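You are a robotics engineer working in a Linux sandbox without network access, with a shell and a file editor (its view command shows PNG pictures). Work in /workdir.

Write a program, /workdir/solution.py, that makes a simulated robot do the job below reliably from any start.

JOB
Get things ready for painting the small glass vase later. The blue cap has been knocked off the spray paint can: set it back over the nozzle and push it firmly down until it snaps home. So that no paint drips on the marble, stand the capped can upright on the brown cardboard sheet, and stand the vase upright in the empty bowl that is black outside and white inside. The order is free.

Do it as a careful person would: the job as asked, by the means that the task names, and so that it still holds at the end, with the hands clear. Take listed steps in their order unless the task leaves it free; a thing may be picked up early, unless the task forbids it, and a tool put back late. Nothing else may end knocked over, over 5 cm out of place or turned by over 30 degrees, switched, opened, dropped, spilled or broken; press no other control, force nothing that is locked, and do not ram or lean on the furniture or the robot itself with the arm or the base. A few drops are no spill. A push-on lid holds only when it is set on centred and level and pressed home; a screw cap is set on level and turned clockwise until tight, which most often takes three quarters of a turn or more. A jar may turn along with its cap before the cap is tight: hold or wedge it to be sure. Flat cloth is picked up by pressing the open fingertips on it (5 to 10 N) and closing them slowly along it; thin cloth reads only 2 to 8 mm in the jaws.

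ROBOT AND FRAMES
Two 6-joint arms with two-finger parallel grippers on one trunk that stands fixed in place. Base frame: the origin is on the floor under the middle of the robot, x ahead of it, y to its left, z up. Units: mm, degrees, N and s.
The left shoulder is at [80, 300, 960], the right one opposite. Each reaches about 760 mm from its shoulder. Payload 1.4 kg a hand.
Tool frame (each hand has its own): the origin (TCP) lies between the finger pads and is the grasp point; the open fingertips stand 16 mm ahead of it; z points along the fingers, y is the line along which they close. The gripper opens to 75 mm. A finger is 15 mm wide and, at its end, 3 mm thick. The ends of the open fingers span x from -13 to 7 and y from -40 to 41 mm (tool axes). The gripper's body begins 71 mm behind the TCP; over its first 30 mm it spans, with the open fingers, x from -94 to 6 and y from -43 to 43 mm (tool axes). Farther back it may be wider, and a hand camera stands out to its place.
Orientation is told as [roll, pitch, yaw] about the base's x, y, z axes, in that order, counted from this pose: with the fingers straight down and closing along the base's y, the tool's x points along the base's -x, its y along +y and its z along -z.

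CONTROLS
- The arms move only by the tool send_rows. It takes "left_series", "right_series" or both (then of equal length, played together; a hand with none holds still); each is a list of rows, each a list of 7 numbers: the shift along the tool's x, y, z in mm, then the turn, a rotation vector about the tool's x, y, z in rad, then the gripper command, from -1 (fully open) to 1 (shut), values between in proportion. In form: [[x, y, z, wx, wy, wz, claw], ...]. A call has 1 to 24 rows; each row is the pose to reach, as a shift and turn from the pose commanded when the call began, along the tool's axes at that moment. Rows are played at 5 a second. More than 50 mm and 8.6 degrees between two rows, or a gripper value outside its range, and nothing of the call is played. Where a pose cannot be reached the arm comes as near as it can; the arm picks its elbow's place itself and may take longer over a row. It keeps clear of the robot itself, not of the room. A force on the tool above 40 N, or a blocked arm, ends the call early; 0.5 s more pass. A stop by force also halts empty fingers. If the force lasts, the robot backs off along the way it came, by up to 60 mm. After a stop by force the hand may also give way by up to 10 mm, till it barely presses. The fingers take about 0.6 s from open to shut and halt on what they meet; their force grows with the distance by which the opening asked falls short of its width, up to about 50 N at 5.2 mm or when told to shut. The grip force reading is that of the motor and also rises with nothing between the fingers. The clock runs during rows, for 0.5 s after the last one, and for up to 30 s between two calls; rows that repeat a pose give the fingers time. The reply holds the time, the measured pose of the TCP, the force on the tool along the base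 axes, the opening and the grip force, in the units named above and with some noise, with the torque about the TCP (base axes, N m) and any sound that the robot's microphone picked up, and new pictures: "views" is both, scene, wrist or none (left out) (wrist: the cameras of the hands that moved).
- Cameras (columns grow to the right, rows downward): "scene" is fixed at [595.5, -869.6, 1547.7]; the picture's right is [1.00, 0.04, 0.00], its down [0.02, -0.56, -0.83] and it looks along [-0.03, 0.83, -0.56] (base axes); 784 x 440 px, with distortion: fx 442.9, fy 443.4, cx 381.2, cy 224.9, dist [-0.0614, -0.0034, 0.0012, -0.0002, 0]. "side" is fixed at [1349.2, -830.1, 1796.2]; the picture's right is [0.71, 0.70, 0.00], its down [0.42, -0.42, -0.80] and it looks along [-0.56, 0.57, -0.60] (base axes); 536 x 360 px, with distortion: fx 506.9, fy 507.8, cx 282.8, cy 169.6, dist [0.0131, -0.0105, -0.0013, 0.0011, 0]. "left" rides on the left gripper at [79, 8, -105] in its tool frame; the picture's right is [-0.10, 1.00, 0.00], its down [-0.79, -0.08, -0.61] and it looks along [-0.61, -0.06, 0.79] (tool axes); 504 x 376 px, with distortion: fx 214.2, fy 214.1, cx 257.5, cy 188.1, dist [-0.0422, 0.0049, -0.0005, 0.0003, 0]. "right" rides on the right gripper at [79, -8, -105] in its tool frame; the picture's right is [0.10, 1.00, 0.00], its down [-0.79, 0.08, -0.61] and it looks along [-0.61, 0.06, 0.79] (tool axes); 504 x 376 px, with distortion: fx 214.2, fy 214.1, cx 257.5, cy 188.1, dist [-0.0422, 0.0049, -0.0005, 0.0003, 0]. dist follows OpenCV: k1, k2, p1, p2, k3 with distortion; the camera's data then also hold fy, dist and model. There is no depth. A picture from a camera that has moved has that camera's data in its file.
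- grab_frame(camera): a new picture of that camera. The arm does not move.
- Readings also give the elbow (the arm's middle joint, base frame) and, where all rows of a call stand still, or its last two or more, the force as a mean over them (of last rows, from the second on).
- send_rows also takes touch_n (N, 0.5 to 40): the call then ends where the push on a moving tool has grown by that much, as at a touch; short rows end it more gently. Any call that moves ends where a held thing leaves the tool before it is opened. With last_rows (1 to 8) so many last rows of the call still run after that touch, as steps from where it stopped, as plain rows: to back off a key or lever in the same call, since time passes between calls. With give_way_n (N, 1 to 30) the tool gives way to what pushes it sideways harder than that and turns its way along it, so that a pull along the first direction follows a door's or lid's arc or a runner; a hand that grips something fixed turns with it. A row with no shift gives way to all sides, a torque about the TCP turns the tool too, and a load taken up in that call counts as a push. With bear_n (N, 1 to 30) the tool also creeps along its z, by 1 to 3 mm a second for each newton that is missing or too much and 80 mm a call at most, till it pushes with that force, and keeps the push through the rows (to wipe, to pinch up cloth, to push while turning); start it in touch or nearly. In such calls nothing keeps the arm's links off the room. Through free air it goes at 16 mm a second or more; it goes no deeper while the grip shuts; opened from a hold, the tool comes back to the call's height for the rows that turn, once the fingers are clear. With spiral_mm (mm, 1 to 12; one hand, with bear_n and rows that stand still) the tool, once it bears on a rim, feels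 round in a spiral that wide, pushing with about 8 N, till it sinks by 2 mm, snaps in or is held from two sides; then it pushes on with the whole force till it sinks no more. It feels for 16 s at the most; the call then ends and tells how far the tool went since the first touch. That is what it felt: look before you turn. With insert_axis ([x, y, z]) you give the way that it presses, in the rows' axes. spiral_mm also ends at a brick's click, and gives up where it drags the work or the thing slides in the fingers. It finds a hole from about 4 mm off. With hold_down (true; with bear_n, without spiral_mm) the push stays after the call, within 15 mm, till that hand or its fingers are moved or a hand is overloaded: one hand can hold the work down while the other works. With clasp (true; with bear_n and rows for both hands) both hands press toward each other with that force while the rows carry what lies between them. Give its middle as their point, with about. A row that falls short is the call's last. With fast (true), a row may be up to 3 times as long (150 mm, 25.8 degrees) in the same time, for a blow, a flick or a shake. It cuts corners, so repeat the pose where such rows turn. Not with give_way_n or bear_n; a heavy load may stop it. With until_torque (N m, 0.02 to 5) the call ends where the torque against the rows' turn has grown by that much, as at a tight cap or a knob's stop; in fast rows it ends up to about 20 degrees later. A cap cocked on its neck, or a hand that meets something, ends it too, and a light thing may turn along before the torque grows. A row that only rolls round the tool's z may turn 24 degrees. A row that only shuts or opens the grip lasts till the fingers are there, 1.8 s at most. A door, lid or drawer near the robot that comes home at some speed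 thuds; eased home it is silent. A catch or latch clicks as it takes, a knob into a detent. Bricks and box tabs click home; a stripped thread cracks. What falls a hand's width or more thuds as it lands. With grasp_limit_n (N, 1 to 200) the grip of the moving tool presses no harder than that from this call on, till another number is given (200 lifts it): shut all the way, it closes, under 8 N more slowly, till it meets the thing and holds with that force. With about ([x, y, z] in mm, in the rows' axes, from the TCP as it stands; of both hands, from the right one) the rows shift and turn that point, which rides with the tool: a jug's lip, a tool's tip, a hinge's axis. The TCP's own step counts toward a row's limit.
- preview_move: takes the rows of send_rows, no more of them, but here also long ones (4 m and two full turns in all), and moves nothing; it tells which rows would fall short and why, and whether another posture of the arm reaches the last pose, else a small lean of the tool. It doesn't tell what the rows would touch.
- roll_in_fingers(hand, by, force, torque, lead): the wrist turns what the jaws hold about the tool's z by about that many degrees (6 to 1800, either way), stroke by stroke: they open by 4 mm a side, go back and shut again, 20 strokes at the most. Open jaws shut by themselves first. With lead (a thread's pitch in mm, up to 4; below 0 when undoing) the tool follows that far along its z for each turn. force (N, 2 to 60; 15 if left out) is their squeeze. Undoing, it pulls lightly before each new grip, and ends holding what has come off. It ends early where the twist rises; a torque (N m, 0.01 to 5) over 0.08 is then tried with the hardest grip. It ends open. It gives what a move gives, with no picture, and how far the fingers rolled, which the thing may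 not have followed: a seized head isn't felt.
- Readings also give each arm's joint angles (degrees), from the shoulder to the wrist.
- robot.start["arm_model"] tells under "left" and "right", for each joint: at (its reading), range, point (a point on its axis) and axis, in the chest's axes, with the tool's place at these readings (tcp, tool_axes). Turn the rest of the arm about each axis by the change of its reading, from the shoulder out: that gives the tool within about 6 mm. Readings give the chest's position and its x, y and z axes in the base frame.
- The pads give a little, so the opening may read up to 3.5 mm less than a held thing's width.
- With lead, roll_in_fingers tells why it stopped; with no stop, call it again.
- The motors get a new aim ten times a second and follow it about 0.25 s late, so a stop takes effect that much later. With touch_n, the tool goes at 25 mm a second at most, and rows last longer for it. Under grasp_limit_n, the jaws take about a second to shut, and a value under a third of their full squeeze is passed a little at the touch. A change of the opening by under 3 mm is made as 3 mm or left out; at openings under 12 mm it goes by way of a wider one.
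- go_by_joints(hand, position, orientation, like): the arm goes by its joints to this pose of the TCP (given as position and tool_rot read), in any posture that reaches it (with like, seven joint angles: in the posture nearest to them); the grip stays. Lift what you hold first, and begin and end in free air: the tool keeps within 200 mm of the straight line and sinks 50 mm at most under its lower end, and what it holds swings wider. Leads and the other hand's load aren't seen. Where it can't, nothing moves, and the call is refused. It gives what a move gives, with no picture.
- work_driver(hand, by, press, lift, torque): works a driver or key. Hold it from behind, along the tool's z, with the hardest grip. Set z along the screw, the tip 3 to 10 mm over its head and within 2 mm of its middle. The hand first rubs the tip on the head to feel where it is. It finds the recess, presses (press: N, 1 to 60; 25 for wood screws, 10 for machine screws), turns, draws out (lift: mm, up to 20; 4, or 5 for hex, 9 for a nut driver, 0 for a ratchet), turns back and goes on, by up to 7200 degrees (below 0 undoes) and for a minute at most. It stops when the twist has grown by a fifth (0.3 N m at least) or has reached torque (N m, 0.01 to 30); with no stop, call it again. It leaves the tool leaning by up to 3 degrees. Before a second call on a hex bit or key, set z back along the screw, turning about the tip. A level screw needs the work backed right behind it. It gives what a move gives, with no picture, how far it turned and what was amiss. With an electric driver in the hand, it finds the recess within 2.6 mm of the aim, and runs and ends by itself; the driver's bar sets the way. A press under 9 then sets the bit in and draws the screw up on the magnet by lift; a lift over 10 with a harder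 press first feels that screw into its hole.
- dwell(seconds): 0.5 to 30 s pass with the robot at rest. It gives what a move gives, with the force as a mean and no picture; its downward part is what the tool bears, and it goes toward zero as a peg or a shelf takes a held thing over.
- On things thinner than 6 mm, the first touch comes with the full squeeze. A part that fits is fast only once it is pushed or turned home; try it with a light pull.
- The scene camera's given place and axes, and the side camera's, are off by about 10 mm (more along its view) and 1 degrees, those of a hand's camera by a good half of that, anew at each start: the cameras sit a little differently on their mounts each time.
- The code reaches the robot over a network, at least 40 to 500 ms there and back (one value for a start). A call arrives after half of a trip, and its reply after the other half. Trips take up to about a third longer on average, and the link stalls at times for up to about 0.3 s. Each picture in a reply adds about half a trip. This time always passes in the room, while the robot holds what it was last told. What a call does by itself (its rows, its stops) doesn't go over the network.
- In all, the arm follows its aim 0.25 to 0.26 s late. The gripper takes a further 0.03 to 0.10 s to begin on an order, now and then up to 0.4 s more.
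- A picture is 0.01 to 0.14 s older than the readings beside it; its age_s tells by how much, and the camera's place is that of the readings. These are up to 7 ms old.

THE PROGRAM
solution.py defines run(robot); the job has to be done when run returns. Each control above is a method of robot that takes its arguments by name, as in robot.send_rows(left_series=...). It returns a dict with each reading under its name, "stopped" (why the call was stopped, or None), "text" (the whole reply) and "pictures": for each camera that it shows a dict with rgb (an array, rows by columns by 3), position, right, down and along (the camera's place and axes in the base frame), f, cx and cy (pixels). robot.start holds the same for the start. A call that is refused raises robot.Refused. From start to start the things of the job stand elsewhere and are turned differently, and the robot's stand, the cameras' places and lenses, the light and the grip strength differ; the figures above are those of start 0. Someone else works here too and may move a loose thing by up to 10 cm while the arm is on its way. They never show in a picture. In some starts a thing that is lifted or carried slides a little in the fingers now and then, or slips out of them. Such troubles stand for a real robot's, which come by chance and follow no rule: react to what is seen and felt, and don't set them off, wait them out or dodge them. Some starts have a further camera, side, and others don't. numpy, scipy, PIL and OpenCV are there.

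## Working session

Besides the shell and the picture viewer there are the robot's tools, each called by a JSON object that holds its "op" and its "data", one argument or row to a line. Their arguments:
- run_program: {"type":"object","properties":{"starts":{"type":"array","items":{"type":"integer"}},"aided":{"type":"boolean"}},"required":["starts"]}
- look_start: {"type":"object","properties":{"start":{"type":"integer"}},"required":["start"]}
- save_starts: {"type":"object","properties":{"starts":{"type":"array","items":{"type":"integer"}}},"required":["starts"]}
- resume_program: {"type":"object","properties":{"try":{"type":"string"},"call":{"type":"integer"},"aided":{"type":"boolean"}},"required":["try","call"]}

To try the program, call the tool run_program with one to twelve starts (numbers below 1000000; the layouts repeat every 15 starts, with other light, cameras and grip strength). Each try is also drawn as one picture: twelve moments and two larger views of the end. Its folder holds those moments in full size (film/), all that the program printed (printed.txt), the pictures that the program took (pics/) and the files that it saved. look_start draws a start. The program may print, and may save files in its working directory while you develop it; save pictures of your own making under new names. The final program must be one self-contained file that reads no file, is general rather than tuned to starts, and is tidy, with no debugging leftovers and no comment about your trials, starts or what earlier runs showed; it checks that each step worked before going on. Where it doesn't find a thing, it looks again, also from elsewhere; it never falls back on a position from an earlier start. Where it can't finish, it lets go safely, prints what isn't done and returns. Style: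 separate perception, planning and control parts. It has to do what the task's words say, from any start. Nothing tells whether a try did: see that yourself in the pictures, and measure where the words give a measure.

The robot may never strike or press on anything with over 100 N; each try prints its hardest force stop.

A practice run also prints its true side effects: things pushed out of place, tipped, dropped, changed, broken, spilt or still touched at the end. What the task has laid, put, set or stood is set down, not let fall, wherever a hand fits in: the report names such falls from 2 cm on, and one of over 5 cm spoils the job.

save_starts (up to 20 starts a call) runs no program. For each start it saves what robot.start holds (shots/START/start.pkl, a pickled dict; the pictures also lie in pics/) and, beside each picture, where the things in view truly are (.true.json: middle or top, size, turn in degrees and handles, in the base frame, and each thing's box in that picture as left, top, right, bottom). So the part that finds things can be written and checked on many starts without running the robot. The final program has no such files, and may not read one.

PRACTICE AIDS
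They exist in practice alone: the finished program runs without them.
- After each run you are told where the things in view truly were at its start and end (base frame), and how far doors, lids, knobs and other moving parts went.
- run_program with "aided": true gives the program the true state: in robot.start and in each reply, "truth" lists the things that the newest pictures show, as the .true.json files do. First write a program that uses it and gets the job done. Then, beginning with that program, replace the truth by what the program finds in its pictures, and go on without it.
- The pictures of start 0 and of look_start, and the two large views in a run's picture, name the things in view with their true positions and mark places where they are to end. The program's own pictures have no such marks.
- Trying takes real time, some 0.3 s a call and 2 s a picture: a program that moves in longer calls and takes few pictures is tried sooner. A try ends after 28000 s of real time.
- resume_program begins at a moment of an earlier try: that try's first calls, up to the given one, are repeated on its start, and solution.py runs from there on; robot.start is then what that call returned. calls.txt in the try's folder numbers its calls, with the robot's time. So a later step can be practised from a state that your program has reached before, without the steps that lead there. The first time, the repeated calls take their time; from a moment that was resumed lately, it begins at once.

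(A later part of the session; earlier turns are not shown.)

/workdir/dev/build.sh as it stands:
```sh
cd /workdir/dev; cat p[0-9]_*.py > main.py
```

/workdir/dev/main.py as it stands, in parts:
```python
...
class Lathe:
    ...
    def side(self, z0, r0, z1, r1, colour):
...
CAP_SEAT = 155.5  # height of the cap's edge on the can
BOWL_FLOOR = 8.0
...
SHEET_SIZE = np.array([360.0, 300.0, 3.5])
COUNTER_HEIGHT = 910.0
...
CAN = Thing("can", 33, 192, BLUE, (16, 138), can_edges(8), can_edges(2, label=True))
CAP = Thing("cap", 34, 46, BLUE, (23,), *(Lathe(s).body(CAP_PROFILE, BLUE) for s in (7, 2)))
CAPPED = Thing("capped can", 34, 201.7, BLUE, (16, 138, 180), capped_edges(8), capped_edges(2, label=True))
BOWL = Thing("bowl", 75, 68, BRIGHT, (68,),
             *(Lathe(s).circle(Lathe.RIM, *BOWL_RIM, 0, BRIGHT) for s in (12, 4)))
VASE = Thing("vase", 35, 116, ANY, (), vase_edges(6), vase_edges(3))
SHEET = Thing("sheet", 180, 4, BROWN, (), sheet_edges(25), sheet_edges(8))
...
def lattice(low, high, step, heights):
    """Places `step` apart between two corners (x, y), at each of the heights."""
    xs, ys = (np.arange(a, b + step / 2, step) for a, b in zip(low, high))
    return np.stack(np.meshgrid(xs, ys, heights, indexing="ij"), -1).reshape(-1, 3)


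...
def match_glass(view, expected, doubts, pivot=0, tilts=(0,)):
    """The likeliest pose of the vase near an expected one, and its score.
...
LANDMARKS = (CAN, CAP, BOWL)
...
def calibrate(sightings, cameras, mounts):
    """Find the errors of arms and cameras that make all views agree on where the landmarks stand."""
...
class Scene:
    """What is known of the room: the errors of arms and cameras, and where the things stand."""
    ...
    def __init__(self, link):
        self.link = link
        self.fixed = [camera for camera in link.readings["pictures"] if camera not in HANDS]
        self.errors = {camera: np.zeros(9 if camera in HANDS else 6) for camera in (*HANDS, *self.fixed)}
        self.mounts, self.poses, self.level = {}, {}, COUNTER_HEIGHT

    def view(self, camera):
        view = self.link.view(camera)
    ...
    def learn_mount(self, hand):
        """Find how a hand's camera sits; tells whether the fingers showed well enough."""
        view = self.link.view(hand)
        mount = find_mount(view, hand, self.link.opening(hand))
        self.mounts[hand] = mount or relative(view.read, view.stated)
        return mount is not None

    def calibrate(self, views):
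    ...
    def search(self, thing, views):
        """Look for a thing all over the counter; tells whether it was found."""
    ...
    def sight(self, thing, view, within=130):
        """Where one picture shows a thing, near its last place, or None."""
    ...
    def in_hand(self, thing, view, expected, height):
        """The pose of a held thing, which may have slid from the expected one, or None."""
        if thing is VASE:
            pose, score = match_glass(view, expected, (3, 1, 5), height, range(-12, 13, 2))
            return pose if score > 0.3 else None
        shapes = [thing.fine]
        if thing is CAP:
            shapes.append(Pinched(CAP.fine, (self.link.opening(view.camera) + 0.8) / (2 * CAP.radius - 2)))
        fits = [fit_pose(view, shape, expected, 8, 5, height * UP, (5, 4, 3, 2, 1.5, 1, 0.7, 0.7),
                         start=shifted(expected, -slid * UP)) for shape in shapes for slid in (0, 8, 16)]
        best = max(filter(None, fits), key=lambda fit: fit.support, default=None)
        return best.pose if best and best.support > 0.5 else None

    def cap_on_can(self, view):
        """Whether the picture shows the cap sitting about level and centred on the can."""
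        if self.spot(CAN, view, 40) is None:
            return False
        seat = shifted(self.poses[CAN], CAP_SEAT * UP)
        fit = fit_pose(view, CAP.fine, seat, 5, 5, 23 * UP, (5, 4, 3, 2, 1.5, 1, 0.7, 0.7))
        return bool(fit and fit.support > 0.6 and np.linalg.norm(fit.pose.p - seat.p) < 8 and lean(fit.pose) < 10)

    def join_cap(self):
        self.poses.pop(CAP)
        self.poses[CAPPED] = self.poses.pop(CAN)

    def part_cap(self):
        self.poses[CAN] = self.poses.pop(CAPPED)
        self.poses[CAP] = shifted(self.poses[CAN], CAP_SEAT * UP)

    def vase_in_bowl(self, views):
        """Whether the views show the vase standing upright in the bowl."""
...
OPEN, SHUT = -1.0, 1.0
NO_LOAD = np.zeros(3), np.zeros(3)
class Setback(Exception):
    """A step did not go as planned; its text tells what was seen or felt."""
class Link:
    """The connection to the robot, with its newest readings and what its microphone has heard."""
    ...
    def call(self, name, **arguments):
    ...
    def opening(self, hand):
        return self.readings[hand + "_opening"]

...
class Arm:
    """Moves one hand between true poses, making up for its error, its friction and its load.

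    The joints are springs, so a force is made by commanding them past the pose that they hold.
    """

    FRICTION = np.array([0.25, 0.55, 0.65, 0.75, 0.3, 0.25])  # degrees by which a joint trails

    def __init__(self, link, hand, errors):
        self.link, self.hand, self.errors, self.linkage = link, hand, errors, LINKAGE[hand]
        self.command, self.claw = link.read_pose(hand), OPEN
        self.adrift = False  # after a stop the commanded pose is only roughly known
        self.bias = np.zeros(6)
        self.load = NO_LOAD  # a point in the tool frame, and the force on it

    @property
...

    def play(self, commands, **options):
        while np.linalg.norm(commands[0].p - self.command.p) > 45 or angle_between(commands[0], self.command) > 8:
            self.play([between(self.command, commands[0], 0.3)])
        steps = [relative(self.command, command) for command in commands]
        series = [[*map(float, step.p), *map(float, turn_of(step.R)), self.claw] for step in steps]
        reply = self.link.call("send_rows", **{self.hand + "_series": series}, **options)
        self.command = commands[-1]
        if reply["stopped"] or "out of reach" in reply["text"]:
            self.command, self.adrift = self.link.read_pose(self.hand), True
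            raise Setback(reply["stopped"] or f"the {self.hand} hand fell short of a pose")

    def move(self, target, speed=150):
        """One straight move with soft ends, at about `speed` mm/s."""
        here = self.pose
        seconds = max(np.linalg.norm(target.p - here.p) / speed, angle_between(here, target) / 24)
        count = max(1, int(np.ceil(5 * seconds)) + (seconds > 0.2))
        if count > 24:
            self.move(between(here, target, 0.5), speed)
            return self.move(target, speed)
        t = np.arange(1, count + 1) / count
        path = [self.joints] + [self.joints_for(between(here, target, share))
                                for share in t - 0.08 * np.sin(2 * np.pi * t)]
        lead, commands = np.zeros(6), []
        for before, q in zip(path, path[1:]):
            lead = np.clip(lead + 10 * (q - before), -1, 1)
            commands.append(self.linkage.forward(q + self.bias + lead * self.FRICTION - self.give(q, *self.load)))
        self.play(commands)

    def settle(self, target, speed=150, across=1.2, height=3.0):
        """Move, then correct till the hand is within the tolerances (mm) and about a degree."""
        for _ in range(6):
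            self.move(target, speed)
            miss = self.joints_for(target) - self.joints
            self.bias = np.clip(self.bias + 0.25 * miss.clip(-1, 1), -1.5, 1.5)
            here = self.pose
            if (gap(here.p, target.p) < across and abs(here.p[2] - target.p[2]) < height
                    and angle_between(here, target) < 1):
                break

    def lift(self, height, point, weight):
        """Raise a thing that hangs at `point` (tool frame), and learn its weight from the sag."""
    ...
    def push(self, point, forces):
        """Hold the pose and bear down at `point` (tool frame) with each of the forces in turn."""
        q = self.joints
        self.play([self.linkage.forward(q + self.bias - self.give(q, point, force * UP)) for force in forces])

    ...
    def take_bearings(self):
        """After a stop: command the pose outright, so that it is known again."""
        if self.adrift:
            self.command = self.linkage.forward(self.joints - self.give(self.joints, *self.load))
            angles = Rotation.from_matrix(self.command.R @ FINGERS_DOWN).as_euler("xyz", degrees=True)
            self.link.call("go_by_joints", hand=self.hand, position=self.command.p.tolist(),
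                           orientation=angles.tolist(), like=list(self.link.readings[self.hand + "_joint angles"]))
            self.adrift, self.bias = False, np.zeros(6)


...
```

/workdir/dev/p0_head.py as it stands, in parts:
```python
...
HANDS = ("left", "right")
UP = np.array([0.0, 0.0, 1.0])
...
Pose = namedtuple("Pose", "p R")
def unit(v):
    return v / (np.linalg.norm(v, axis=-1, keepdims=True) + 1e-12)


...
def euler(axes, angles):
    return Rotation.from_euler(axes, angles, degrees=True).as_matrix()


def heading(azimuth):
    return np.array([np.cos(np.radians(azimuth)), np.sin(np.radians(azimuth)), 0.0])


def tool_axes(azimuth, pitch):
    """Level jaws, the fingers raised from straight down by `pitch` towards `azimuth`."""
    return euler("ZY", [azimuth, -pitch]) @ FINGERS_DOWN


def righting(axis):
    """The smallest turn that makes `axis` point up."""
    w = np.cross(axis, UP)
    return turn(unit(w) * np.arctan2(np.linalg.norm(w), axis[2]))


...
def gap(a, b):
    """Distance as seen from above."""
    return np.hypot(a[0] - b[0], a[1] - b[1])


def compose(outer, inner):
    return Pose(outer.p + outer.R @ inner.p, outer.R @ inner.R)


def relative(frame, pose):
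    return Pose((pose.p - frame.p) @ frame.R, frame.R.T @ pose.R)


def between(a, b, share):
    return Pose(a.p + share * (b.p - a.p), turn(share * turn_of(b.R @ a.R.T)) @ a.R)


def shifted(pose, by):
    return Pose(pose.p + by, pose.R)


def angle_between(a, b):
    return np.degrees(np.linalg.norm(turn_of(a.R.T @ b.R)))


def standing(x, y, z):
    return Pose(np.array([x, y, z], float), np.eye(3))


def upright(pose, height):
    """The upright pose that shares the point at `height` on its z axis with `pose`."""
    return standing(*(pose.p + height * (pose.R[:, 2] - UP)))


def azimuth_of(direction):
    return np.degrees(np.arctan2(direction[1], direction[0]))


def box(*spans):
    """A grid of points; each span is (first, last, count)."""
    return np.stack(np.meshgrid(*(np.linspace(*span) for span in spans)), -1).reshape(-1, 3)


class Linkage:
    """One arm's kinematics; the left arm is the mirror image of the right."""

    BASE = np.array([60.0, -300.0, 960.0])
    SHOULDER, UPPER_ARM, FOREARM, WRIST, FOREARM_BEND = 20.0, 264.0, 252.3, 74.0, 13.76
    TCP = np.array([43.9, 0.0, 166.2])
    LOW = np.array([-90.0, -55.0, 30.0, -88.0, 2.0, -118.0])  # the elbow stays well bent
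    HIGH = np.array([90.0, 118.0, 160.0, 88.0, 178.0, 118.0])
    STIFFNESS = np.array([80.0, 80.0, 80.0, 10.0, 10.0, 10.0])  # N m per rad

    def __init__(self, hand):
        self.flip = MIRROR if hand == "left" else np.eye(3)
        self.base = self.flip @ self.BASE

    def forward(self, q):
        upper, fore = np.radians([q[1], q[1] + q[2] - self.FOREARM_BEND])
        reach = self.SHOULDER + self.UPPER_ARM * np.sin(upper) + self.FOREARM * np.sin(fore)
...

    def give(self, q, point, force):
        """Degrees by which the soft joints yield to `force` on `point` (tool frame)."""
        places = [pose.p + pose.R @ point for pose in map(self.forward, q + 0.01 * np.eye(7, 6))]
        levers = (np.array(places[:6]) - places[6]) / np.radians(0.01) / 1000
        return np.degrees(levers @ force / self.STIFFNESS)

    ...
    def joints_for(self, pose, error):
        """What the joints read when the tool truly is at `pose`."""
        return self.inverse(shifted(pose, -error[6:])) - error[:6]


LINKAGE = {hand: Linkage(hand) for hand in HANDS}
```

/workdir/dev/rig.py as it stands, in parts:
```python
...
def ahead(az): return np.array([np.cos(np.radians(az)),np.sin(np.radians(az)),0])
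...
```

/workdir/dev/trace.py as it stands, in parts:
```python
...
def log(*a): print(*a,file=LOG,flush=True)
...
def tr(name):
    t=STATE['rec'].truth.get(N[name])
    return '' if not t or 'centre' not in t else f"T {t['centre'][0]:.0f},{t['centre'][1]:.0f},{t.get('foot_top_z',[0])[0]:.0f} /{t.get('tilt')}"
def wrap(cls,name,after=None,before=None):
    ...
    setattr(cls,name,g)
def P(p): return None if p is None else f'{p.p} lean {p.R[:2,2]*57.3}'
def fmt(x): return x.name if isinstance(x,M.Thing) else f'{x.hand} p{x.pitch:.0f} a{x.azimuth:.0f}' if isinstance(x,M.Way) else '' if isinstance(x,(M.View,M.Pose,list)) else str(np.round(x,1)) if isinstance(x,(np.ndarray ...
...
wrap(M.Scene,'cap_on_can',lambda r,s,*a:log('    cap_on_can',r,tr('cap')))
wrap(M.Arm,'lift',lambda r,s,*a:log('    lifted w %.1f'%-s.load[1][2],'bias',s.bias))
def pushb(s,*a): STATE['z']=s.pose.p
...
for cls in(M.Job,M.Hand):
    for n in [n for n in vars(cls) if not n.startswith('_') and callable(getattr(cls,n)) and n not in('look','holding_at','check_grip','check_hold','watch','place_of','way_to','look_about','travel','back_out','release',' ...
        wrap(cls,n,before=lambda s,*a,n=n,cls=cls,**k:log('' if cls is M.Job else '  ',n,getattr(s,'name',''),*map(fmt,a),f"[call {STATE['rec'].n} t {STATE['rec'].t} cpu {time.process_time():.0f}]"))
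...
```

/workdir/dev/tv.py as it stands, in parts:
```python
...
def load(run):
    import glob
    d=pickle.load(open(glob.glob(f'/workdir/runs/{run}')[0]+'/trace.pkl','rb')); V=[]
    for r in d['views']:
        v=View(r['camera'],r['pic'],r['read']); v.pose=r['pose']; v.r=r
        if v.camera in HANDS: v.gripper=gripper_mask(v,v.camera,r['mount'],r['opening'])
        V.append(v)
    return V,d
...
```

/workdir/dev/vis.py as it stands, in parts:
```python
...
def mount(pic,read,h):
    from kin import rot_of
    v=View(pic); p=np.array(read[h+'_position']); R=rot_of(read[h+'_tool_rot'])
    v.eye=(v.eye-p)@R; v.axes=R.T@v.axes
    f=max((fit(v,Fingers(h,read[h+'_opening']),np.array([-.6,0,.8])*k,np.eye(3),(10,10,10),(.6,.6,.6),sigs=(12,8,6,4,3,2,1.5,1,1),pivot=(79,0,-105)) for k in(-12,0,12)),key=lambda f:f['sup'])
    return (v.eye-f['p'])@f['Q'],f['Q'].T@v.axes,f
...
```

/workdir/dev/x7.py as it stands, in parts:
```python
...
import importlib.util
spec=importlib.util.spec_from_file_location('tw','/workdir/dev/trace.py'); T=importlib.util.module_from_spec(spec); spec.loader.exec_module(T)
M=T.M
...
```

```bash
cd /workdir/dev; mkdir -p old1; cp p[0-9]_*.py old1/; python3 - <<'E'
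import re
def sub(f,a,b,n=1):
    s=open(f).read(); assert s.count(a)>=1,(f,a); s=s.replace(a,b) if n==0 else s.replace(a,b,n); open(f,'w').write(s)
# ---- geometry
sub('p0_head.py','''    def give(self, q, point, force):''','''    def limited(self, q):
        """The nearest angles that the joints can take."""
        return np.clip(q, self.LOW + 0.7 - self.ELBOW_RESERVE, self.HIGH - 0.7)

    def give(self, q, point, force):''')
sub('p0_head.py','''    STIFFNESS =''','''    ELBOW_RESERVE = np.array([0, 0, 10, 0, 0, 0])
    STIFFNESS =''')
# ---- scene
sub('p2_scene.py','''        self.mounts, self.poses, self.level = {}, {}, COUNTER_HEIGHT
''','''        self.mounts, self.poses, self.level = {}, {}, COUNTER_HEIGHT
        self.vacated = []  # places from which things have been lifted
''')
sub('p2_scene.py','''            pose, score = match_glass(view, expected, (3, 1, 5), height, range(-12, 13, 2))
            return pose if score > 0.3 else None
''','''            pose, score = match_glass(view, expected, (3, 1, 6), height, range(-16, 17, 4))
            slid = abs(pose.p[2] - expected.p[2]) > 5 or angle_between(pose, expected) > 7
            return pose if score > 0.35 and slid else None
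''')
sub('p2_scene.py','"""The pose of a held thing, which may have slid from the expected one, or None."""','"""The pose of a held thing, or None if the picture tells no better than the expected one."""')
E
cat > p3_plan.py <<'E'
# ======================================================================================
# Planning: which hand, from where, and by which route
# ======================================================================================

Grip = namedtuple("Grip", "height depth pitches force openings weight run_in")
Way = namedtuple("Way", "hand pitch azimuth")

# depth: how far the grasp point goes past the thing's axis
# run_in: the stops of the approach, as distances behind and above the grasp
GRIPS = {
    CAN: Grip(120, 3, (70, 75, 65, 80), 30, (60, 70), 4.0, ((190, 70), (145, 35), (100, 10), (55, 0), (0, 0))),
    CAP: Grip(33, 6, (50, 46, 54, 58), 4, (48, 67), 0.1, ((170, 130), (130, 90), (90, 50), (55, 15), (0, 0))),
    VASE: Grip(95, 4, (66, 70, 75, 79, 82), 15, (26, 42), 1.5, ((190, 80), (140, 45), (95, 15), (50, 3), (0, 0))),
}
GRIPS[CAPPED] = GRIPS[CAN]
CARRY_HEIGHT = 28  # of a carried thing's foot over the counter
PASS_HEIGHT = 16  # of a carried thing's foot over the nozzle or the bowl's rim
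FINGERTIP = np.array([7.0, 0.0, 15.0])  # the edge that presses the cap, in the tool frame
HARDEST_PRESS = 40
EYE, GAZE = np.array([79.0, 0.0, -105.0]), np.array([-0.61, 0.0, 0.79])  # of a hand's camera

HAND_HULL = np.concatenate([
    [(x, side * y, z) for side in (-1, 1) for x, y, z in
     ((7, 40, 15), (-6, 40, 13), (7, 45, -13), (-37, 40, -23), (7, 54, -35), (7, 63, -60), (-20, 63, -60))],
    box((-94, 6, 5), (-43, 43, 4), (-71, -101, 2)),
    box((-80, -8, 3), (-36, 36, 3), (-130, -190, 3)),
    box((68, 100, 2), (-30, 30, 3), (-121, -121, 1)),
    box((30, 85, 3), (-30, 30, 3), (-95, -95, 1)),
])


def hull_of(thing, held):
    """Points on a held thing's outside, in the tool frame."""
    rings = [thing.radius * heading(a) + z * UP for a in range(0, 360, 45) for z in (0, thing.height / 2)]
    return np.array(rings) @ held.R.T + held.p


def clearance(pose, hull, others):
    """The least distance between a hull and the things that stand about."""
    points = (hull @ pose.R.T + pose.p).T
    least = np.inf
    for thing, place in others.items():
        out = np.array([gap(points, place) - thing.radius, points[2] - place[2] - thing.height])
        least = min(least, (np.hypot(*out.clip(0)) + out.max(0).clip(max=0)).min())
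    return least


def bearing(hand, place):
    return azimuth_of(place - LINKAGE[hand].base)


def nearer_hand(place):
    return min(HANDS, key=lambda hand: gap(place, LINKAGE[hand].base))


def polar(hand, radius, inward, height, pitch):
    """A pose by its distance from the shoulder and its angle towards the other arm's side."""
    azimuth = -inward if hand == "left" else inward
    return Pose(LINKAGE[hand].base * [1, 1, 0] + radius * heading(azimuth) + height * UP,
                tool_axes(azimuth, pitch))


def perch(hand, towards=None):
    """A pose above everything on the counter, facing a place or else straight ahead."""
    azimuth = 0 if towards is None else np.clip(bearing(hand, towards), -45, 45)
    return polar(hand, 300, -azimuth if hand == "left" else azimuth, 1170, 50)


def aimed(pose, point, within):
    """The pose, dipped as far as it takes to have a point within so many degrees of the camera's gaze."""
    azimuth = azimuth_of(pose.R[:, 2])
    for pitch in np.arange(np.degrees(np.arccos(-pose.R[2, 2])), 31, -2):
        pose = Pose(pose.p, tool_axes(azimuth, pitch))
        if unit(point - pose.p - pose.R @ EYE) @ pose.R @ GAZE > np.cos(np.radians(within)):
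            break
    return pose


def overlook(hand, place):
    return aimed(shifted(perch(hand, place), -20 * UP), place, 28)


def pose_at(way, point, back=0, up=0):
    """The hand's pose behind and above a point; it rises where it cannot come farther back."""
    room = max(0, gap(point, LINKAGE[way.hand].base) - 255)
    return Pose(point - min(back, room) * heading(way.azimuth) + (up + max(0, back - room) / 2) * UP,
                tool_axes(way.azimuth, way.pitch))


def grasp_pose(way, thing, place, back=0, up=0):
    """The hand's pose on its way to a grasp; farther off it dips so as to keep the thing's foot in view."""
    grip = GRIPS[thing]
    pose = pose_at(way, place + grip.height * UP + grip.depth * heading(way.azimuth), back, up)
    return pose if back < 90 else aimed(pose, place - thing.radius * heading(way.azimuth), 37)


def descent(headroom):
    """The stops, as distances behind and above a place, by which a thing comes down on it."""
    return (20, headroom), (0, min(headroom, 40))


def press_pose(way, top, back=0, up=0):
    return pose_at(way, top - tool_axes(way.azimuth, way.pitch) @ FINGERTIP, back, up)


def off_middle(sheet, place):
    """How far a place lies from the sheet's middle; below 1 it is well inside, with room all round."""
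    return abs((place - sheet.p) @ sheet.R[:, :2] / (SHEET_SIZE[:2] / 2 - (130, 118))).max(-1)


class Planner:
    """Chooses hands, directions and places that are in reach and keep clear of the other things."""

    def __init__(self, scene):
        self.scene = scene

    def joints(self, hand, pose):
        return LINKAGE[hand].joints_for(pose, self.scene.errors[hand])

    def slack(self, hand, pose):
        return LINKAGE[hand].slack(self.joints(hand, pose))

    def merit(self, hand, poses, thing, hull=HAND_HULL):
        """Above 0 where all poses are in reach and touch nothing but `thing`; 20 where so with ease."""
        others = self.scene.others(thing)
        return min(20, *(min(1.5 * (self.slack(hand, pose) - 3), clearance(pose, hull, others) - 4)
                         for pose in poses))

    def headroom(self, thing, place):
        """How high over a place a thing is free to move sideways."""
        return max([CARRY_HEIGHT] + [foot[2] + other.height + PASS_HEIGHT - place[2]
                                     for other, foot in self.scene.others(thing).items()
                                     if gap(foot, place) < other.radius])

    def best_way(self, hand, pitch, thing, place, stops):
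        """The merit of the best direction from which to hold a thing at a place, and that way."""
        options = []
        for swing in (0, -12, 12, -24, 24, -36, 36):
            way = Way(hand, pitch, bearing(hand, place) + swing)
            merit = self.merit(hand, [grasp_pose(way, thing, place, *stop) for stop in stops], thing)
            options.append((merit - 0.15 * abs(swing), way))
        return max(options, key=lambda option: option[0])

    def taking(self, hand, pitch, thing, place):
        return self.best_way(hand, pitch, thing, place, (*GRIPS[thing].run_in, (0, self.headroom(thing, place))))

    def setting(self, hand, pitch, thing, place):
        return self.best_way(hand, pitch, thing, place, (*descent(self.headroom(thing, place)), (0, 0), (80, 10)))

    def grasp(self, thing, source, target):
        """The way to take a thing so that it can be set down on a target, or None."""
        options = []
        for hand in HANDS:
            for rank, pitch in enumerate(GRIPS[thing].pitches):
                setting, _ = self.setting(hand, pitch, thing, target)
                if setting > 0:
                    taking, way = self.taking(hand, pitch, thing, source)
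                    far = gap(source, LINKAGE[hand].base) + gap(target, LINKAGE[hand].base)
                    options += [(min(taking, setting) - 2 * rank - far / 100, way)] * int(taking > 0)
        return max(options, key=lambda option: option[0])[1] if options else None

    def is_free(self, place, thing, margin):
        return all(gap(place, foot) > other.radius + margin for other, foot in self.scene.others(thing).items())

    def stopover(self, thing, source, target):
        """A place on the way where one grasp can leave a thing for another, or None."""
        for share in (0.4, 0.3, 0.5, 0.2, 0.6, 0.7):
            place = np.r_[(source + share * (target - source))[:2], self.scene.level]
            if self.is_free(place, thing, 70) and self.grasp(thing, source, place) and self.grasp(thing, place, target):
                return place
        return None

    def resting_place(self, hand, pitch, thing, near):
        """Where to put a held thing back: the nearest free place from which one was lifted, else right below."""
        for place in sorted(self.scene.vacated, key=lambda place: gap(place, near)):
            if self.is_free(place, thing, thing.radius + 8) and self.setting(hand, pitch, thing, place)[0] > -5:
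                return place
        return np.r_[near[:2], self.scene.level]

    def route(self, hand, start, goal, thing, hull):
        """Poses that lead from start to goal, as low and as straight as the things about allow."""
        across = unit(np.cross(goal.p - start.p, UP))
        options = []
        for rise, aside in ((None, 0), (0, 0), (0, 70), (0, -70), (50, 0), (110, 0), (170, 0)):
            poses = [goal]
            if rise is not None:
                top = max(start.p[2], goal.p[2]) + rise
                first, last = (shifted(pose, (top - pose.p[2]) * UP) for pose in (start, goal))
                poses = [first, shifted(between(first, last, 0.5), aside * across), last, goal]
            samples = [between(a, b, t) for a, b in zip([start] + poses, poses) for t in np.linspace(0.1, 1, 10)]
            options.append((self.merit(hand, samples, thing, hull) - len(options), poses))
        poses = max(options, key=lambda option: option[0])[1]
        return [b for a, b in zip([start] + poses, poses) if np.linalg.norm(b.p - a.p) > 3 or b is goal]

    def press(self, top):
        """The steepest way of the nearer hand to press straight down on the cap's top, or None."""
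        hand = nearer_hand(top)
        for pitch in range(46, 84, 3):
            way = Way(hand, pitch, bearing(hand, top))
            touch = press_pose(way, top)
            q = self.joints(hand, touch)
            pressing = q - LINKAGE[hand].give(q, FINGERTIP, HARDEST_PRESS * UP)
            if LINKAGE[hand].slack(pressing) > 4 and self.merit(hand, [touch, shifted(touch, 25 * UP)], CAPPED) > 8:
                return way
        return None

    def can_be_capped(self, place, slack):
        seat, pitch = place + CAP_SEAT * UP, max(GRIPS[CAP].pitches)
        return any(all(self.slack(hand, grasp_pose(Way(hand, pitch, bearing(hand, place)), CAP, seat, *stop)) > slack
                       for stop in descent(CAN.height + PASS_HEIGHT - CAP_SEAT)) for hand in HANDS)

    def capping_spot(self, sheet):
        """The place on the sheet, nearest its middle, where a hand can lower the cap onto the can, or None."""
        corner = SHEET_SIZE[:2] / 2 - 50
        spots = lattice(-corner, corner, 10, [SHEET_SIZE[2]]) @ sheet.R.T + sheet.p
        for spot in spots[np.argsort(off_middle(sheet, spots) + gap(spots.T, sheet.p) / 200)]:
            if self.is_free(spot, CAN, 90) and self.can_be_capped(spot, 14):
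                return spot
        return None


E
python3 - <<'E'
def sub(f,a,b,n=1):
    s=open(f).read(); assert s.count(a)>=1,(f,a); s=s.replace(a,b) if n==0 else s.replace(a,b,n); open(f,'w').write(s)
f='/workdir/dev/p4_ctl.py'
sub(f,'''    FRICTION = np.array([0.25, 0.55, 0.65, 0.75, 0.3, 0.25])  # degrees by which a joint trails
''','''    FRICTION = np.array([0.15, 0.5, 0.45, 0.4, 0.12, 0.12])  # degrees by which a joint trails, at first
''')
sub(f,'''        self.bias = np.zeros(6)
        self.load''','''        self.bias, self.friction = np.zeros(6), self.FRICTION
        self.lead = np.zeros(6)  # the direction in which each joint last moved
        self.load''')
sub(f,'''    def play(self, commands, **options):''','''    def command_for(self, q):
        return self.linkage.forward(self.linkage.limited(q + self.bias))

    def play(self, commands, **options):''')
sub(f,'''        lead, commands = np.zeros(6), []
        for before, q in zip(path, path[1:]):
            lead = np.clip(lead + 10 * (q - before), -1, 1)
            commands.append(self.linkage.forward(q + self.bias + lead * self.FRICTION - self.give(q, *self.load)))
''','''        self.lead, commands = np.zeros(6), []
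        for before, q in zip(path, path[1:]):
            self.lead = np.clip(self.lead + 7 * (q - before), -1, 1)
            commands.append(self.command_for(q + self.lead * self.friction - self.give(q, *self.load)))
''')
sub(f,'''            miss = self.joints_for(target) - self.joints
            self.bias = np.clip(self.bias + 0.25 * miss.clip(-1, 1), -1.5, 1.5)
''','''            miss = np.clip(self.joints_for(target) - self.joints, -1, 1)
            self.bias = np.clip(self.bias + 0.2 * miss, -1.5, 1.5)
            self.friction = np.clip(self.friction + 0.2 * miss * self.lead, 0.4 * self.FRICTION, 2 * self.FRICTION)
''')
sub(f,'''[self.linkage.forward(q + self.bias - self.give(q, point, force * UP)) for force in forces]''','''[self.command_for(q - self.give(q, point, force * UP)) for force in forces]''')
sub(f,'''            self.command = self.linkage.forward(self.joints - self.give(self.joints, *self.load))
''','''            self.bias = np.zeros(6)
            self.command = self.command_for(self.joints - self.give(self.joints, *self.load))
''')
sub(f,'''            self.adrift, self.bias = False, np.zeros(6)''','''            self.adrift = False''')
E
cat > p5_job.py <<'E'
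# ======================================================================================
# The job
# ======================================================================================

MOUNT_POSES = (310, 0, 1220, 72), (310, 20, 1230, 80), (310, -15, 1200, 62)
SURVEY_POSES = (330, 15, 1160, 55), (300, 35, 1170, 43), (250, 8, 1140, 32)
SECOND_LOOK_POSES = (360, 42, 1165, 52), (380, 22, 1165, 45), (330, -10, 1160, 45)


class Hand:
    """What one hand can do with its eye on the work: fetch a thing, carry it and set it down."""

    def __init__(self, link, scene, planner, name):
        self.link, self.scene, self.planner, self.name = link, scene, planner, name
        self.arm = Arm(link, name, scene.errors)
        self.thing = self.held = None  # what it holds, and that thing's pose in the tool frame

    def look(self):
        return self.scene.view(self.name)

    def rise(self):
        """From wherever it starts, come up in front of the counter and learn the camera's mount."""
        x, y, z = self.arm.pose.p
        self.arm.move(Pose(np.array([min(x, 330), y, max(z, 1010)]), tool_axes(0, 12)))
        self.arm.move(polar(self.name, 250, 0, 1140, 33))
        for pose in MOUNT_POSES:
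            self.arm.move(polar(self.name, *pose))
            if self.scene.learn_mount(self.name):
                break

    def look_from(self, poses):
        views = []
        for pose in poses:
            self.arm.move(pose)
            views.append(self.look())
        self.park()
        return views

    def look_at(self, place):
        return self.look_from([overlook(self.name, place)])[0]

    def travel(self, goal, speed=150):
        hull = np.concatenate([HAND_HULL, hull_of(self.thing, self.held)]) if self.thing else HAND_HULL
        for pose in self.planner.route(self.name, self.arm.pose, goal, self.thing, hull):
            self.arm.move(pose, speed)

    def is_low(self):
        return self.arm.pose.p[2] < perch(self.name).p[2] - 40

    def back_out(self):
        here = self.arm.pose
        way = Way(self.name, 0, azimuth_of(here.R[:, 2]))
        self.arm.move(Pose(pose_at(way, here.p, 85, 10).p, here.R), 70)

    def park(self):
        if self.is_low():
            self.travel(perch(self.name, self.arm.pose.p))
        if np.linalg.norm(self.arm.pose.p - perch(self.name).p) > 15:
            self.arm.move(perch(self.name))

    def watch(self, thing, limit=20, view=None):
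        """Look again for a thing that the hand is making for."""
        moved = self.scene.spot(thing, view or self.look())
        if moved is None:
            del self.scene.poses[thing]
            raise Setback(f"the {thing.name} is not where it was")
        if moved > limit:
            raise Setback(f"the {thing.name} is {moved:.0f} mm from where it was")

    def fetch(self, thing, way):
        grip, poses = GRIPS[thing], self.scene.poses
        self.arm.move(perch(self.name, poses[thing].p))
        self.travel(grasp_pose(way, thing, poses[thing].p, *grip.run_in[0]))
        self.watch(thing, 30)
        for stop in grip.run_in[1:]:
            move = self.arm.settle if stop[0] < 80 else self.arm.move
            move(grasp_pose(way, thing, poses[thing].p, *stop), 70)
            self.watch(thing)
        place = poses[thing].p
        if np.linalg.norm(self.arm.pose.p - grasp_pose(way, thing, place).p) > 3:
            self.arm.settle(grasp_pose(way, thing, place), 40)
        self.arm.grip(SHUT, grip.force)
        held = relative(self.arm.pose, Pose(place, euler("z", way.azimuth)))
        self.thing, self.held = thing, Pose(held.p * [1, 0, 1], held.R)
        self.check_grip()
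        self.scene.vacated.append(place)
        self.arm.lift(self.planner.headroom(thing, place), self.held.p + self.held.R[:, 2] * 0.4 * thing.height,
                      grip.weight)
        self.check_hold()

    def holds(self):
        low, high = GRIPS[self.thing].openings
        return low < self.link.opening(self.name) < high

    def check_grip(self):
        if not self.holds():
            raise Setback(f"the jaws read {self.link.opening(self.name):.0f} mm, not the {self.thing.name}'s width")

    def check_hold(self):
        """Make sure that the thing is still held and see how it sits now; gives the picture."""
        view = self.look()
        self.check_grip()
        pose = self.scene.in_hand(self.thing, view, compose(self.arm.pose, self.held), GRIPS[self.thing].height)
        if pose:
            self.held = relative(self.arm.pose, pose)
        return view

    def holding_at(self, way, place, back=0, up=0):
        """The hand's pose that has the held thing upright behind and above a place."""
        foot, axes = pose_at(way, place, back, up)
        axes = righting(axes @ self.held.R[:, 2]) @ axes
        return Pose(foot - axes @ self.held.p, axes)

    def level_pitch(self):
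        """The hand's pitch at which the held thing is upright."""
        return np.degrees(np.arccos(-self.held.R[2, 2]))

    def way_to(self, place):
        merit, way = self.planner.setting(self.name, self.level_pitch(), self.thing, place)
        if merit < -10:
            raise Setback(f"the hand cannot take the {self.thing.name} to its place as it holds it")
        return way

    def set_down(self, way, place):
        """Lower the thing till what is below bears it, then let go and back out."""
        point, force = self.arm.load
        lowest = place[2] - 25
        while True:
            self.arm.move(self.holding_at(way, place), 25)
            before = self.arm.pose.p[2]
            self.arm.push(point, np.linspace(force[2], 1.5, 7)[1:])
            sunk = before - self.arm.pose.p[2]
            if sunk < 6:
                break
            place = place - sunk * UP
            if place[2] < lowest:
                raise Setback(f"nothing bears the {self.thing.name}")
        self.arm.push(point, [0])
        self.scene.poses[self.thing] = upright(compose(self.arm.pose, self.held), 0)
        self.release()
        self.back_out()

    def carry_to(self, place):
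        """Take the held thing to a free place and stand it there."""
        way = self.way_to(place)
        self.travel(self.holding_at(way, place, up=CARRY_HEIGHT), 90)
        self.check_hold()
        self.arm.settle(self.holding_at(way, place, up=15), 40, across=3)
        self.set_down(way, place)

    def forget_load(self):
        self.thing, self.held, self.arm.load = None, None, NO_LOAD

    def release(self):
        self.forget_load()
        self.arm.grip(OPEN)

    def recover(self):
        """After a setback: put back what is still held, and come clear with the jaws open."""
        if self.thing:
            self.link.call("dwell", seconds=1)
            if not self.holds():
                self.scene.poses.pop(self.thing, None)
                self.forget_load()
        self.arm.take_bearings()
        if self.thing:
            foot = compose(self.arm.pose, self.held).p
            self.arm.move(shifted(self.arm.pose, self.planner.headroom(self.thing, foot) * UP), 40)
            self.carry_to(self.planner.resting_place(self.name, self.level_pitch(), self.thing, foot))
        elif self.arm.claw != OPEN or self.is_low():
            self.release()
            self.back_out()
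        self.park()


class Job:
    """The goals, each worked towards from whatever state the things are in."""

    ATTEMPTS = 8

    def __init__(self, robot):
        self.link = Link(robot)
        self.scene = Scene(self.link)
        self.planner = Planner(self.scene)
        self.hands = {name: Hand(self.link, self.scene, self.planner, name) for name in HANDS}
        self.can = CAN  # CAPPED once the cap sits on it

    # ---- looking

    def fixed_views(self):
        return [self.scene.view(camera) for camera in self.scene.fixed]

    def look_about(self, poses):
        return [view for name, hand in self.hands.items()
                for view in hand.look_from([polar(name, *pose) for pose in poses])] + self.fixed_views()

    def has_surveyed(self):
        return bool(self.scene.poses)

    def survey(self):
        for hand in self.hands.values():
            hand.rise()
        views = []
        for poses in (SURVEY_POSES, SECOND_LOOK_POSES):
            if len(self.scene.poses) < len(LANDMARKS):
                views += self.look_about(poses)
                self.scene.calibrate(views)
        for thing in (SHEET, VASE):
            self.scene.search(thing, views)

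    def place_of(self, thing):
        """Where a thing stands; if that is not known, it is looked for from several sides."""
        for poses in (SURVEY_POSES, SECOND_LOOK_POSES):
            if thing not in self.scene.poses:
                self.scene.search(thing, self.look_about(poses))
        if thing not in self.scene.poses:
            raise Setback(f"the {thing.name} is nowhere to be seen")
        return self.scene.poses[thing].p

    def glance(self, *things):
        """Look from above whether things are still in their places; gives the picture."""
        place = self.place_of(things[0])
        view = self.hands[nearer_hand(place)].look_at(place)
        for thing in things:
            if thing in self.scene.poses and self.scene.spot(thing, view) is None:
                del self.scene.poses[thing]
            self.place_of(thing)
        return view

    def confirm(self, thing, busy):
        """Make sure, with other cameras than that of the busy hand, that a thing has not been moved."""
        place = self.place_of(thing)
        for camera in self.scene.fixed + [name for name in HANDS if name != busy.name]:
            view = self.hands[camera].look_at(place) if camera in HANDS else self.scene.view(camera)
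            pose = self.scene.sight(thing, view)
            if pose and gap(pose.p, place) < 18:
                return
            if pose:
                self.scene.poses[thing] = pose
                raise Setback(f"the {thing.name} is {gap(pose.p, place):.0f} mm from where it was")
        raise Setback(f"the {thing.name} is not seen where it was")

    # ---- moving things

    def fetch(self, thing, target):
        """Pick a thing up so that it can go to a target, by way of a stopover if need be; gives the hand."""
        way = self.planner.grasp(thing, self.place_of(thing), target)
        if not way:
            stopover = self.planner.stopover(thing, self.place_of(thing), target)
            if stopover is None:
                raise Setback(f"no hand can take the {thing.name} from where it stands to its place")
            self.move(thing, stopover)
            return self.fetch(thing, target)
        hand = self.hands[way.hand]
        hand.fetch(thing, way)
        return hand

    def move(self, thing, place):
        hand = self.fetch(thing, place)
        hand.carry_to(place)
        hand.watch(thing)
        hand.park()

    # ---- the cap

    def seat(self):
        return self.place_of(CAN) + CAP_SEAT * UP

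    def bring_can_in_reach(self):
        """Have the can where it can be capped, and in the middle of the sheet if that is such a place."""
        can, cap, _ = map(self.place_of, (CAN, CAP, SHEET))
        sheet = self.scene.poses[SHEET]
        spot = self.planner.capping_spot(sheet)
        if spot is not None and gap(spot, can) < 25 and self.planner.can_be_capped(can, 6):
            return
        no_gain = spot is None or off_middle(sheet, can) < 1 or off_middle(sheet, spot) > 0.9
        if no_gain and self.planner.can_be_capped(can, 10) and self.planner.grasp(CAP, cap, self.seat()):
            return
        if spot is None:
            raise Setback("there is no place in reach to cap the can")
        self.move(CAN, spot)

    def put_cap_on(self):
        hand = self.fetch(CAP, self.seat())
        way, high = hand.way_to(self.seat()), self.planner.headroom(CAP, self.seat())
        hand.travel(hand.holding_at(way, self.seat(), 80, high), 110)
        hand.watch(CAN, 25, hand.check_hold())
        hand.arm.settle(hand.holding_at(way, self.seat(), 48, high), 50, across=3, height=2.5)
        hand.arm.move(hand.holding_at(way, self.seat(), *descent(high)[0]), 50)
        for up in (descent(high)[1][1], 26, 14, 6):
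            hand.arm.settle(hand.holding_at(way, self.seat(), up=up), 40, across=1.2 if up < 20 else 3)
            self.scene.spot(CAN, hand.check_hold(), 12)
        hand.set_down(way, self.seat())
        if not self.scene.cap_on_can(hand.look()):
            del self.scene.poses[CAP]
            raise Setback("the cap does not sit level on the can")
        self.scene.join_cap()
        self.can = CAPPED

    def press_cap(self):
        def top():
            return self.place_of(CAPPED) + CAPPED.height * UP

        way = self.planner.press(top())
        if not way:
            raise Setback("no hand can press on the cap")
        hand = self.hands[way.hand]
        hand.travel(press_pose(way, top(), 70, 20))
        hand.arm.grip(0.5)
        hand.watch(CAPPED)
        hand.arm.settle(press_pose(way, top(), up=12), 60, across=2)
        hand.watch(CAPPED)
        hand.arm.settle(press_pose(way, top(), up=5), 20, across=1.5)
        hand.arm.move(press_pose(way, top(), up=-1), 15)
        for force in range(24, HARDEST_PRESS + 1, 4):
            hand.arm.push(FINGERTIP, np.r_[np.linspace(0, force, 11)[1:], [force] * 4, np.linspace(force, 1, 10)[1:]])
            if self.has_snapped():
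                break
        hand.arm.move(press_pose(way, top(), up=20), 40)
        hand.back_out()
        hand.arm.grip(OPEN)
        hand.watch(CAPPED)
        hand.park()
        if not self.has_snapped():
            self.scene.part_cap()
            self.can = CAN
            raise Setback("the cap did not snap home")

    def has_snapped(self):
        return any("snap" in sound for sound in self.link.heard)

    def cap_can(self):
        if self.can is CAN:
            self.bring_can_in_reach()
            self.put_cap_on()
        self.press_cap()

    # ---- the can

    def can_is_on_sheet(self):
        self.glance(SHEET, self.can)
        return off_middle(self.scene.poses[SHEET], self.place_of(self.can)) < 1

    def stand_can_on_sheet(self):
        self.move(self.can, self.place_of(SHEET) + SHEET_SIZE[2] * UP)

    # ---- the vase

    def vase_is_in_bowl(self):
        view = self.glance(BOWL)
        if VASE in self.scene.poses and gap(self.place_of(VASE), self.place_of(BOWL)) > BOWL.radius + 130:
            return False
        return self.scene.vase_in_bowl([view] + self.fixed_views())

    def stand_vase_in_bowl(self):
        def floor():
            return self.place_of(BOWL) + BOWL_FLOOR * UP

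        hand = self.fetch(VASE, floor())
        way, high = hand.way_to(floor()), self.planner.headroom(VASE, floor())
        hand.travel(hand.holding_at(way, floor(), 125, high), 90)
        self.scene.spot(BOWL, hand.check_hold(), 12)
        hand.arm.move(hand.holding_at(way, floor(), *descent(high)[0]), 90)
        self.scene.spot(BOWL, hand.check_hold(), 12)
        self.confirm(BOWL, hand)
        hand.arm.move(hand.holding_at(way, floor(), *descent(high)[1]), 50)
        hand.arm.settle(hand.holding_at(way, floor(), up=18), 50, across=2)
        hand.set_down(way, floor())
        hand.park()

    # ---- seeing it through

    def recover(self):
        for hand in self.hands.values():
            for _ in range(3):
                try:
                    hand.recover()
                    break
                except Setback as setback:
                    print("Setback while clearing:", setback)

    def pursue(self, is_reached, work):
        """Work till a goal is seen to be reached, anew after each setback; tells whether it is."""
        for attempts_left in range(self.ATTEMPTS, -1, -1):
            try:
                if is_reached():
                    return True
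                if attempts_left:
                    work()
            except Setback as setback:
                print("Setback:", setback)
                self.recover()
        return False


def run(robot):
    job = Job(robot)
    goals = {"the cap is not snapped onto the can": (job.has_snapped, job.cap_can),
             "the can does not stand on the sheet": (job.can_is_on_sheet, job.stand_can_on_sheet),
             "the vase does not stand in the bowl": (job.vase_is_in_bowl, job.stand_vase_in_bowl)}
    undone = list(goals)
    if job.pursue(job.has_surveyed, job.survey):
        reached = [lack for lack, goal in goals.items() if job.pursue(*goal)]
        undone = [lack for lack, goal in goals.items() if lack not in reached or not job.pursue(*goal)]
    print("Not done: " + "; ".join(undone) if undone else "Done.")
E
sh build.sh; python3 - <<'E'
s=open('/workdir/dev/trace.py').read()
s=s.replace("'can_on_sheet','holds','attempt',","'level_pitch','forget_load','look_at','has_surveyed','holds','pursue',")
s=s.replace("log('    lifted w %.1f'%-s.load[1][2],'bias',s.bias)","log('    lifted w %.1f'%-s.load[1][2],'fr',s.friction*10)")
s=s.replace("def P(p)","wrap(M.Hand,'release',lambda r,s:log('    released',*[f'{n}: {tr(n)};' for n in ('can','cap','vase')]))\ndef P(p)")
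open('/workdir/dev/trace.py','w').write(s)
E
cat > pl.py <<'E'
import sys,pickle; sys.path.insert(0,'/workdir/dev')
from main import *
np.set_printoptions(precision=0,suppress=True,linewidth=200)
LAY={0:((724,-92),(620,-20),(530,47),(770,229),(655,-349,-175)),1:((493,-118),(570,-20),(488,81),(696,52),(645,-345,0)),2:((604,-118),(570,-20),(523,183),(685,194),(602,-376,0)),3:((624,-171),(620,-70),(564,101),(723,60),(702,-400,0)),4:((531,-155),(470,-20),(561,76),(548,254),(545,-345,0)),5:((505,-114),(570,-20),(520,191),(671,164),(645,-345,0)),6:((549,-117),(520,-20),(633,61),(561,250),(595,-345,0)),7:((558,-64),(620,30),(534,220),(711,260),(713,-317,2)),8:((550,-112),(620,-20),(596,207),(751,143),(648,-348,0)),9:((617,-141),(570,-20),(496,183),(710,104),(575,-385,87)),10:((669,-108),(570,-20),(558,185),(709,83),(645,-345,0)),11:((563,25),(420,130),(389,234),(546,240),(483,-223,0)),12:((596,-76),(470,-20),(437,223),(617,157),(545,-345,0)),13:((706,-121),(620,-20),(545,136),(722,181),(720,-361,0)),14:((605,-62),(520,30),(431,201),(653,143),(581,-315,0))}
class S(Scene):
    def __init__(s,k):
        s.errors={h:np.zeros(9) for h in HANDS}; s.level=910; s.vacated=[]
        a=LAY[k]; s.poses={t:standing(*p,910) for t,p in zip((CAN,CAP,VASE,BOWL),a)}; s.poses[SHEET]=Pose(np.array([*a[4][:2],910.]),euler('z',a[4][2]))
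def W(w): return w and f'{w.hand[0]}{w.pitch:.0f}/{w.azimuth:.0f}'
if __name__=='__main__':
  for k in LAY:
    s=S(k); P=Planner(s); sh=s.poses[SHEET]; spot=P.capping_spot(sh); can=s.poses[CAN].p
    inplace=P.can_be_capped(can,10) and P.grasp(CAP,s.poses[CAP].p,can+CAP_SEAT*UP)
    o=f'{k} spot {(spot-sh.p)[:2]} off {off_middle(sh,spot):.2f} inplace {W(inplace)} can {W(P.grasp(CAN,can,spot))}'
    s.poses[CAN]=standing(*spot); o+=f' cap {W(P.grasp(CAP,s.poses[CAP].p,spot+CAP_SEAT*UP))}'; s.join_cap()
    o+=f' press {W(P.press(spot+CAPPED.height*UP))} mid {W(P.grasp(CAPPED,spot,sh.p))}'
    fl=s.poses[BOWL].p+8*UP; w=P.grasp(VASE,s.poses[VASE].p,fl); o+=f' vase {W(w)}'
    if w: o+=f' set {P.setting(w.hand,w.pitch,VASE,fl)[0]:.0f} look {P.slack("left",overlook("left",fl)):.0f} {P.slack("right",overlook("right",sh.p)):.0f}'
    print(o)
E
python3 pl.py
```

```text
0 spot [-50.  -4.] off 1.00 inplace False can r80/17 cap r58/51 press r58/-6 mid r70/-6 vase l82/-28 set 19 look 31 31
1 spot [-40.   0.] off 0.80 inplace None can r70/23 cap r58/29 press r58/-5 mid r70/-5 vase l75/-27 set 20 look 31 28
2 spot [0. 0.] off 0.00 inplace False can r70/18 cap r58/29 press r58/-8 mid r70/-8 vase l66/-14 set 19 look 31 23
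3 spot [-100.    0.] off 2.00 inplace False can r70/13 cap r58/22 press r58/-10 mid r70/-10 vase l79/-22 set 19 look 31 31
4 spot [0. 0.] off 0.00 inplace r50/34 can r70/17 cap r50/34 press r55/-5 mid r70/-5 vase l66/-24 set 19 look 17 15
5 spot [-40.   0.] off 0.80 inplace None can r70/23 cap r58/29 press r58/-5 mid r70/-5 vase l66/-13 set 19 look 31 28
6 spot [0. 0.] off 0.00 inplace r54/7 can r70/21 cap r54/31 press r58/-5 mid r70/-5 vase l66/-23 set 19 look 20 23
7 spot [-101.   16.] off 2.00 inplace None can r70/25 cap r58/31 press r58/-0 mid r70/-0 vase l66/-10 set 19 look 31 31
8 spot [-40.   0.] off 0.80 inplace None can r70/21 cap r58/27 press r58/-5 mid r70/-5 vase l82/-10 set 19 look 31 28
9 spot [0. 0.] off 0.00 inplace False can r70/16 cap r54/29 press r58/-9 mid r70/-9 vase l75/-27 set 20 look 31 20
10 spot [-40.   0.] off 0.80 inplace False can r70/17 cap r58/29 press r58/-5 mid r70/-5 vase l75/-13 set 20 look 31 28
11 spot [0. 0.] off 0.00 inplace False can r70/33 cap r50/50 press r52/10 mid r70/10 vase l66/-11 set 19 look 17 6
12 spot [0. 0.] off 0.00 inplace False can r70/23 cap r50/34 press r55/-5 mid r70/-5 vase l66/-36 set 19 look 28 15
13 spot [-110.   10.] off 2.20 inplace False can r70/15 cap r58/27 press r58/-5 mid r70/-5 vase l70/-19 set 19 look 31 31
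14 spot [0. 0.] off 0.00 inplace False can r70/24 cap r54/36 press r58/-2 mid r70/-2 vase l66/-39 set 19 look 31 20
```

```bash
cd /workdir/dev; python3 - <<'E'
def sub(f,a,b,n=1):
    s=open(f).read(); assert s.count(a)>=1,(f,a); s=s.replace(a,b) if n==0 else s.replace(a,b,n); open(f,'w').write(s)
sub('p5_job.py','''        if VASE in self.scene.poses and gap(self.place_of(VASE), self.place_of(BOWL)) > BOWL.radius + 130:
            return False
''','''        if VASE in self.scene.poses and gap(self.place_of(VASE), self.place_of(BOWL)) > BOWL.radius:
            return False
        self.scene.poses.pop(VASE, None)
''')
E
sh build.sh; cat > x8.py <<'E'
import sys; sys.path.insert(0,'/workdir/dev')
import importlib.util
spec=importlib.util.spec_from_file_location('tw','/workdir/dev/trace.py'); T=importlib.util.module_from_spec(spec); spec.loader.exec_module(T)
M=T.M
from main import *
def go(robot):
    job=M.Job(robot); job.survey(); sc=job.scene
    v=job.glance(BOWL); vp=sc.poses[VASE]; print('empty bowl',sc.vase_in_bowl([v]+job.fixed_views()),T.STATE['riv']); sc.poses[VASE]=vp
    home=vp.p.copy(); hand=job.hands['left']
    def once(f):
        done=[]
        def work(): f(); done.append(1)
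        return job.pursue(lambda:bool(done),work)
    job.ATTEMPTS=3
    for k in range(3):
        def cyc():
            h=job.fetch(VASE,sc.poses[BOWL].p+8*UP); way=h.way_to(home)
            h.travel(h.holding_at(way,home,up=80),90); h.check_hold(); h.carry_to(home); h.park()
        once(cyc); print('cycle',k,T.tr('vase'))
    once(job.stand_vase_in_bowl); print('in bowl',job.vase_is_in_bowl(),T.tr('vase'),T.tr('bowl'))
    w0=hand.watch
    hand.watch=lambda t,*a:sc.spot(t,hand.look(),10)
    for off in (14,19,24):
        fl=sc.poses[BOWL].p+8*UP; t=fl-off*heading(bearing('left',fl))
        way=job.planner.setting('left',79,VASE,fl)[1]
        hand.fetch(VASE,way); hand.arm.settle(hand.holding_at(way,t,up=18),50,across=2); hand.set_down(way,t); hand.park()
        p=sc.poses[VASE]; print('off',off,job.vase_is_in_bowl(),T.STATE['riv'],T.tr('vase')); sc.poses.setdefault(VASE,p)
M.run=go
run=T.run
E
cp x8.py ../solution.py
```

```text
(no output)
```

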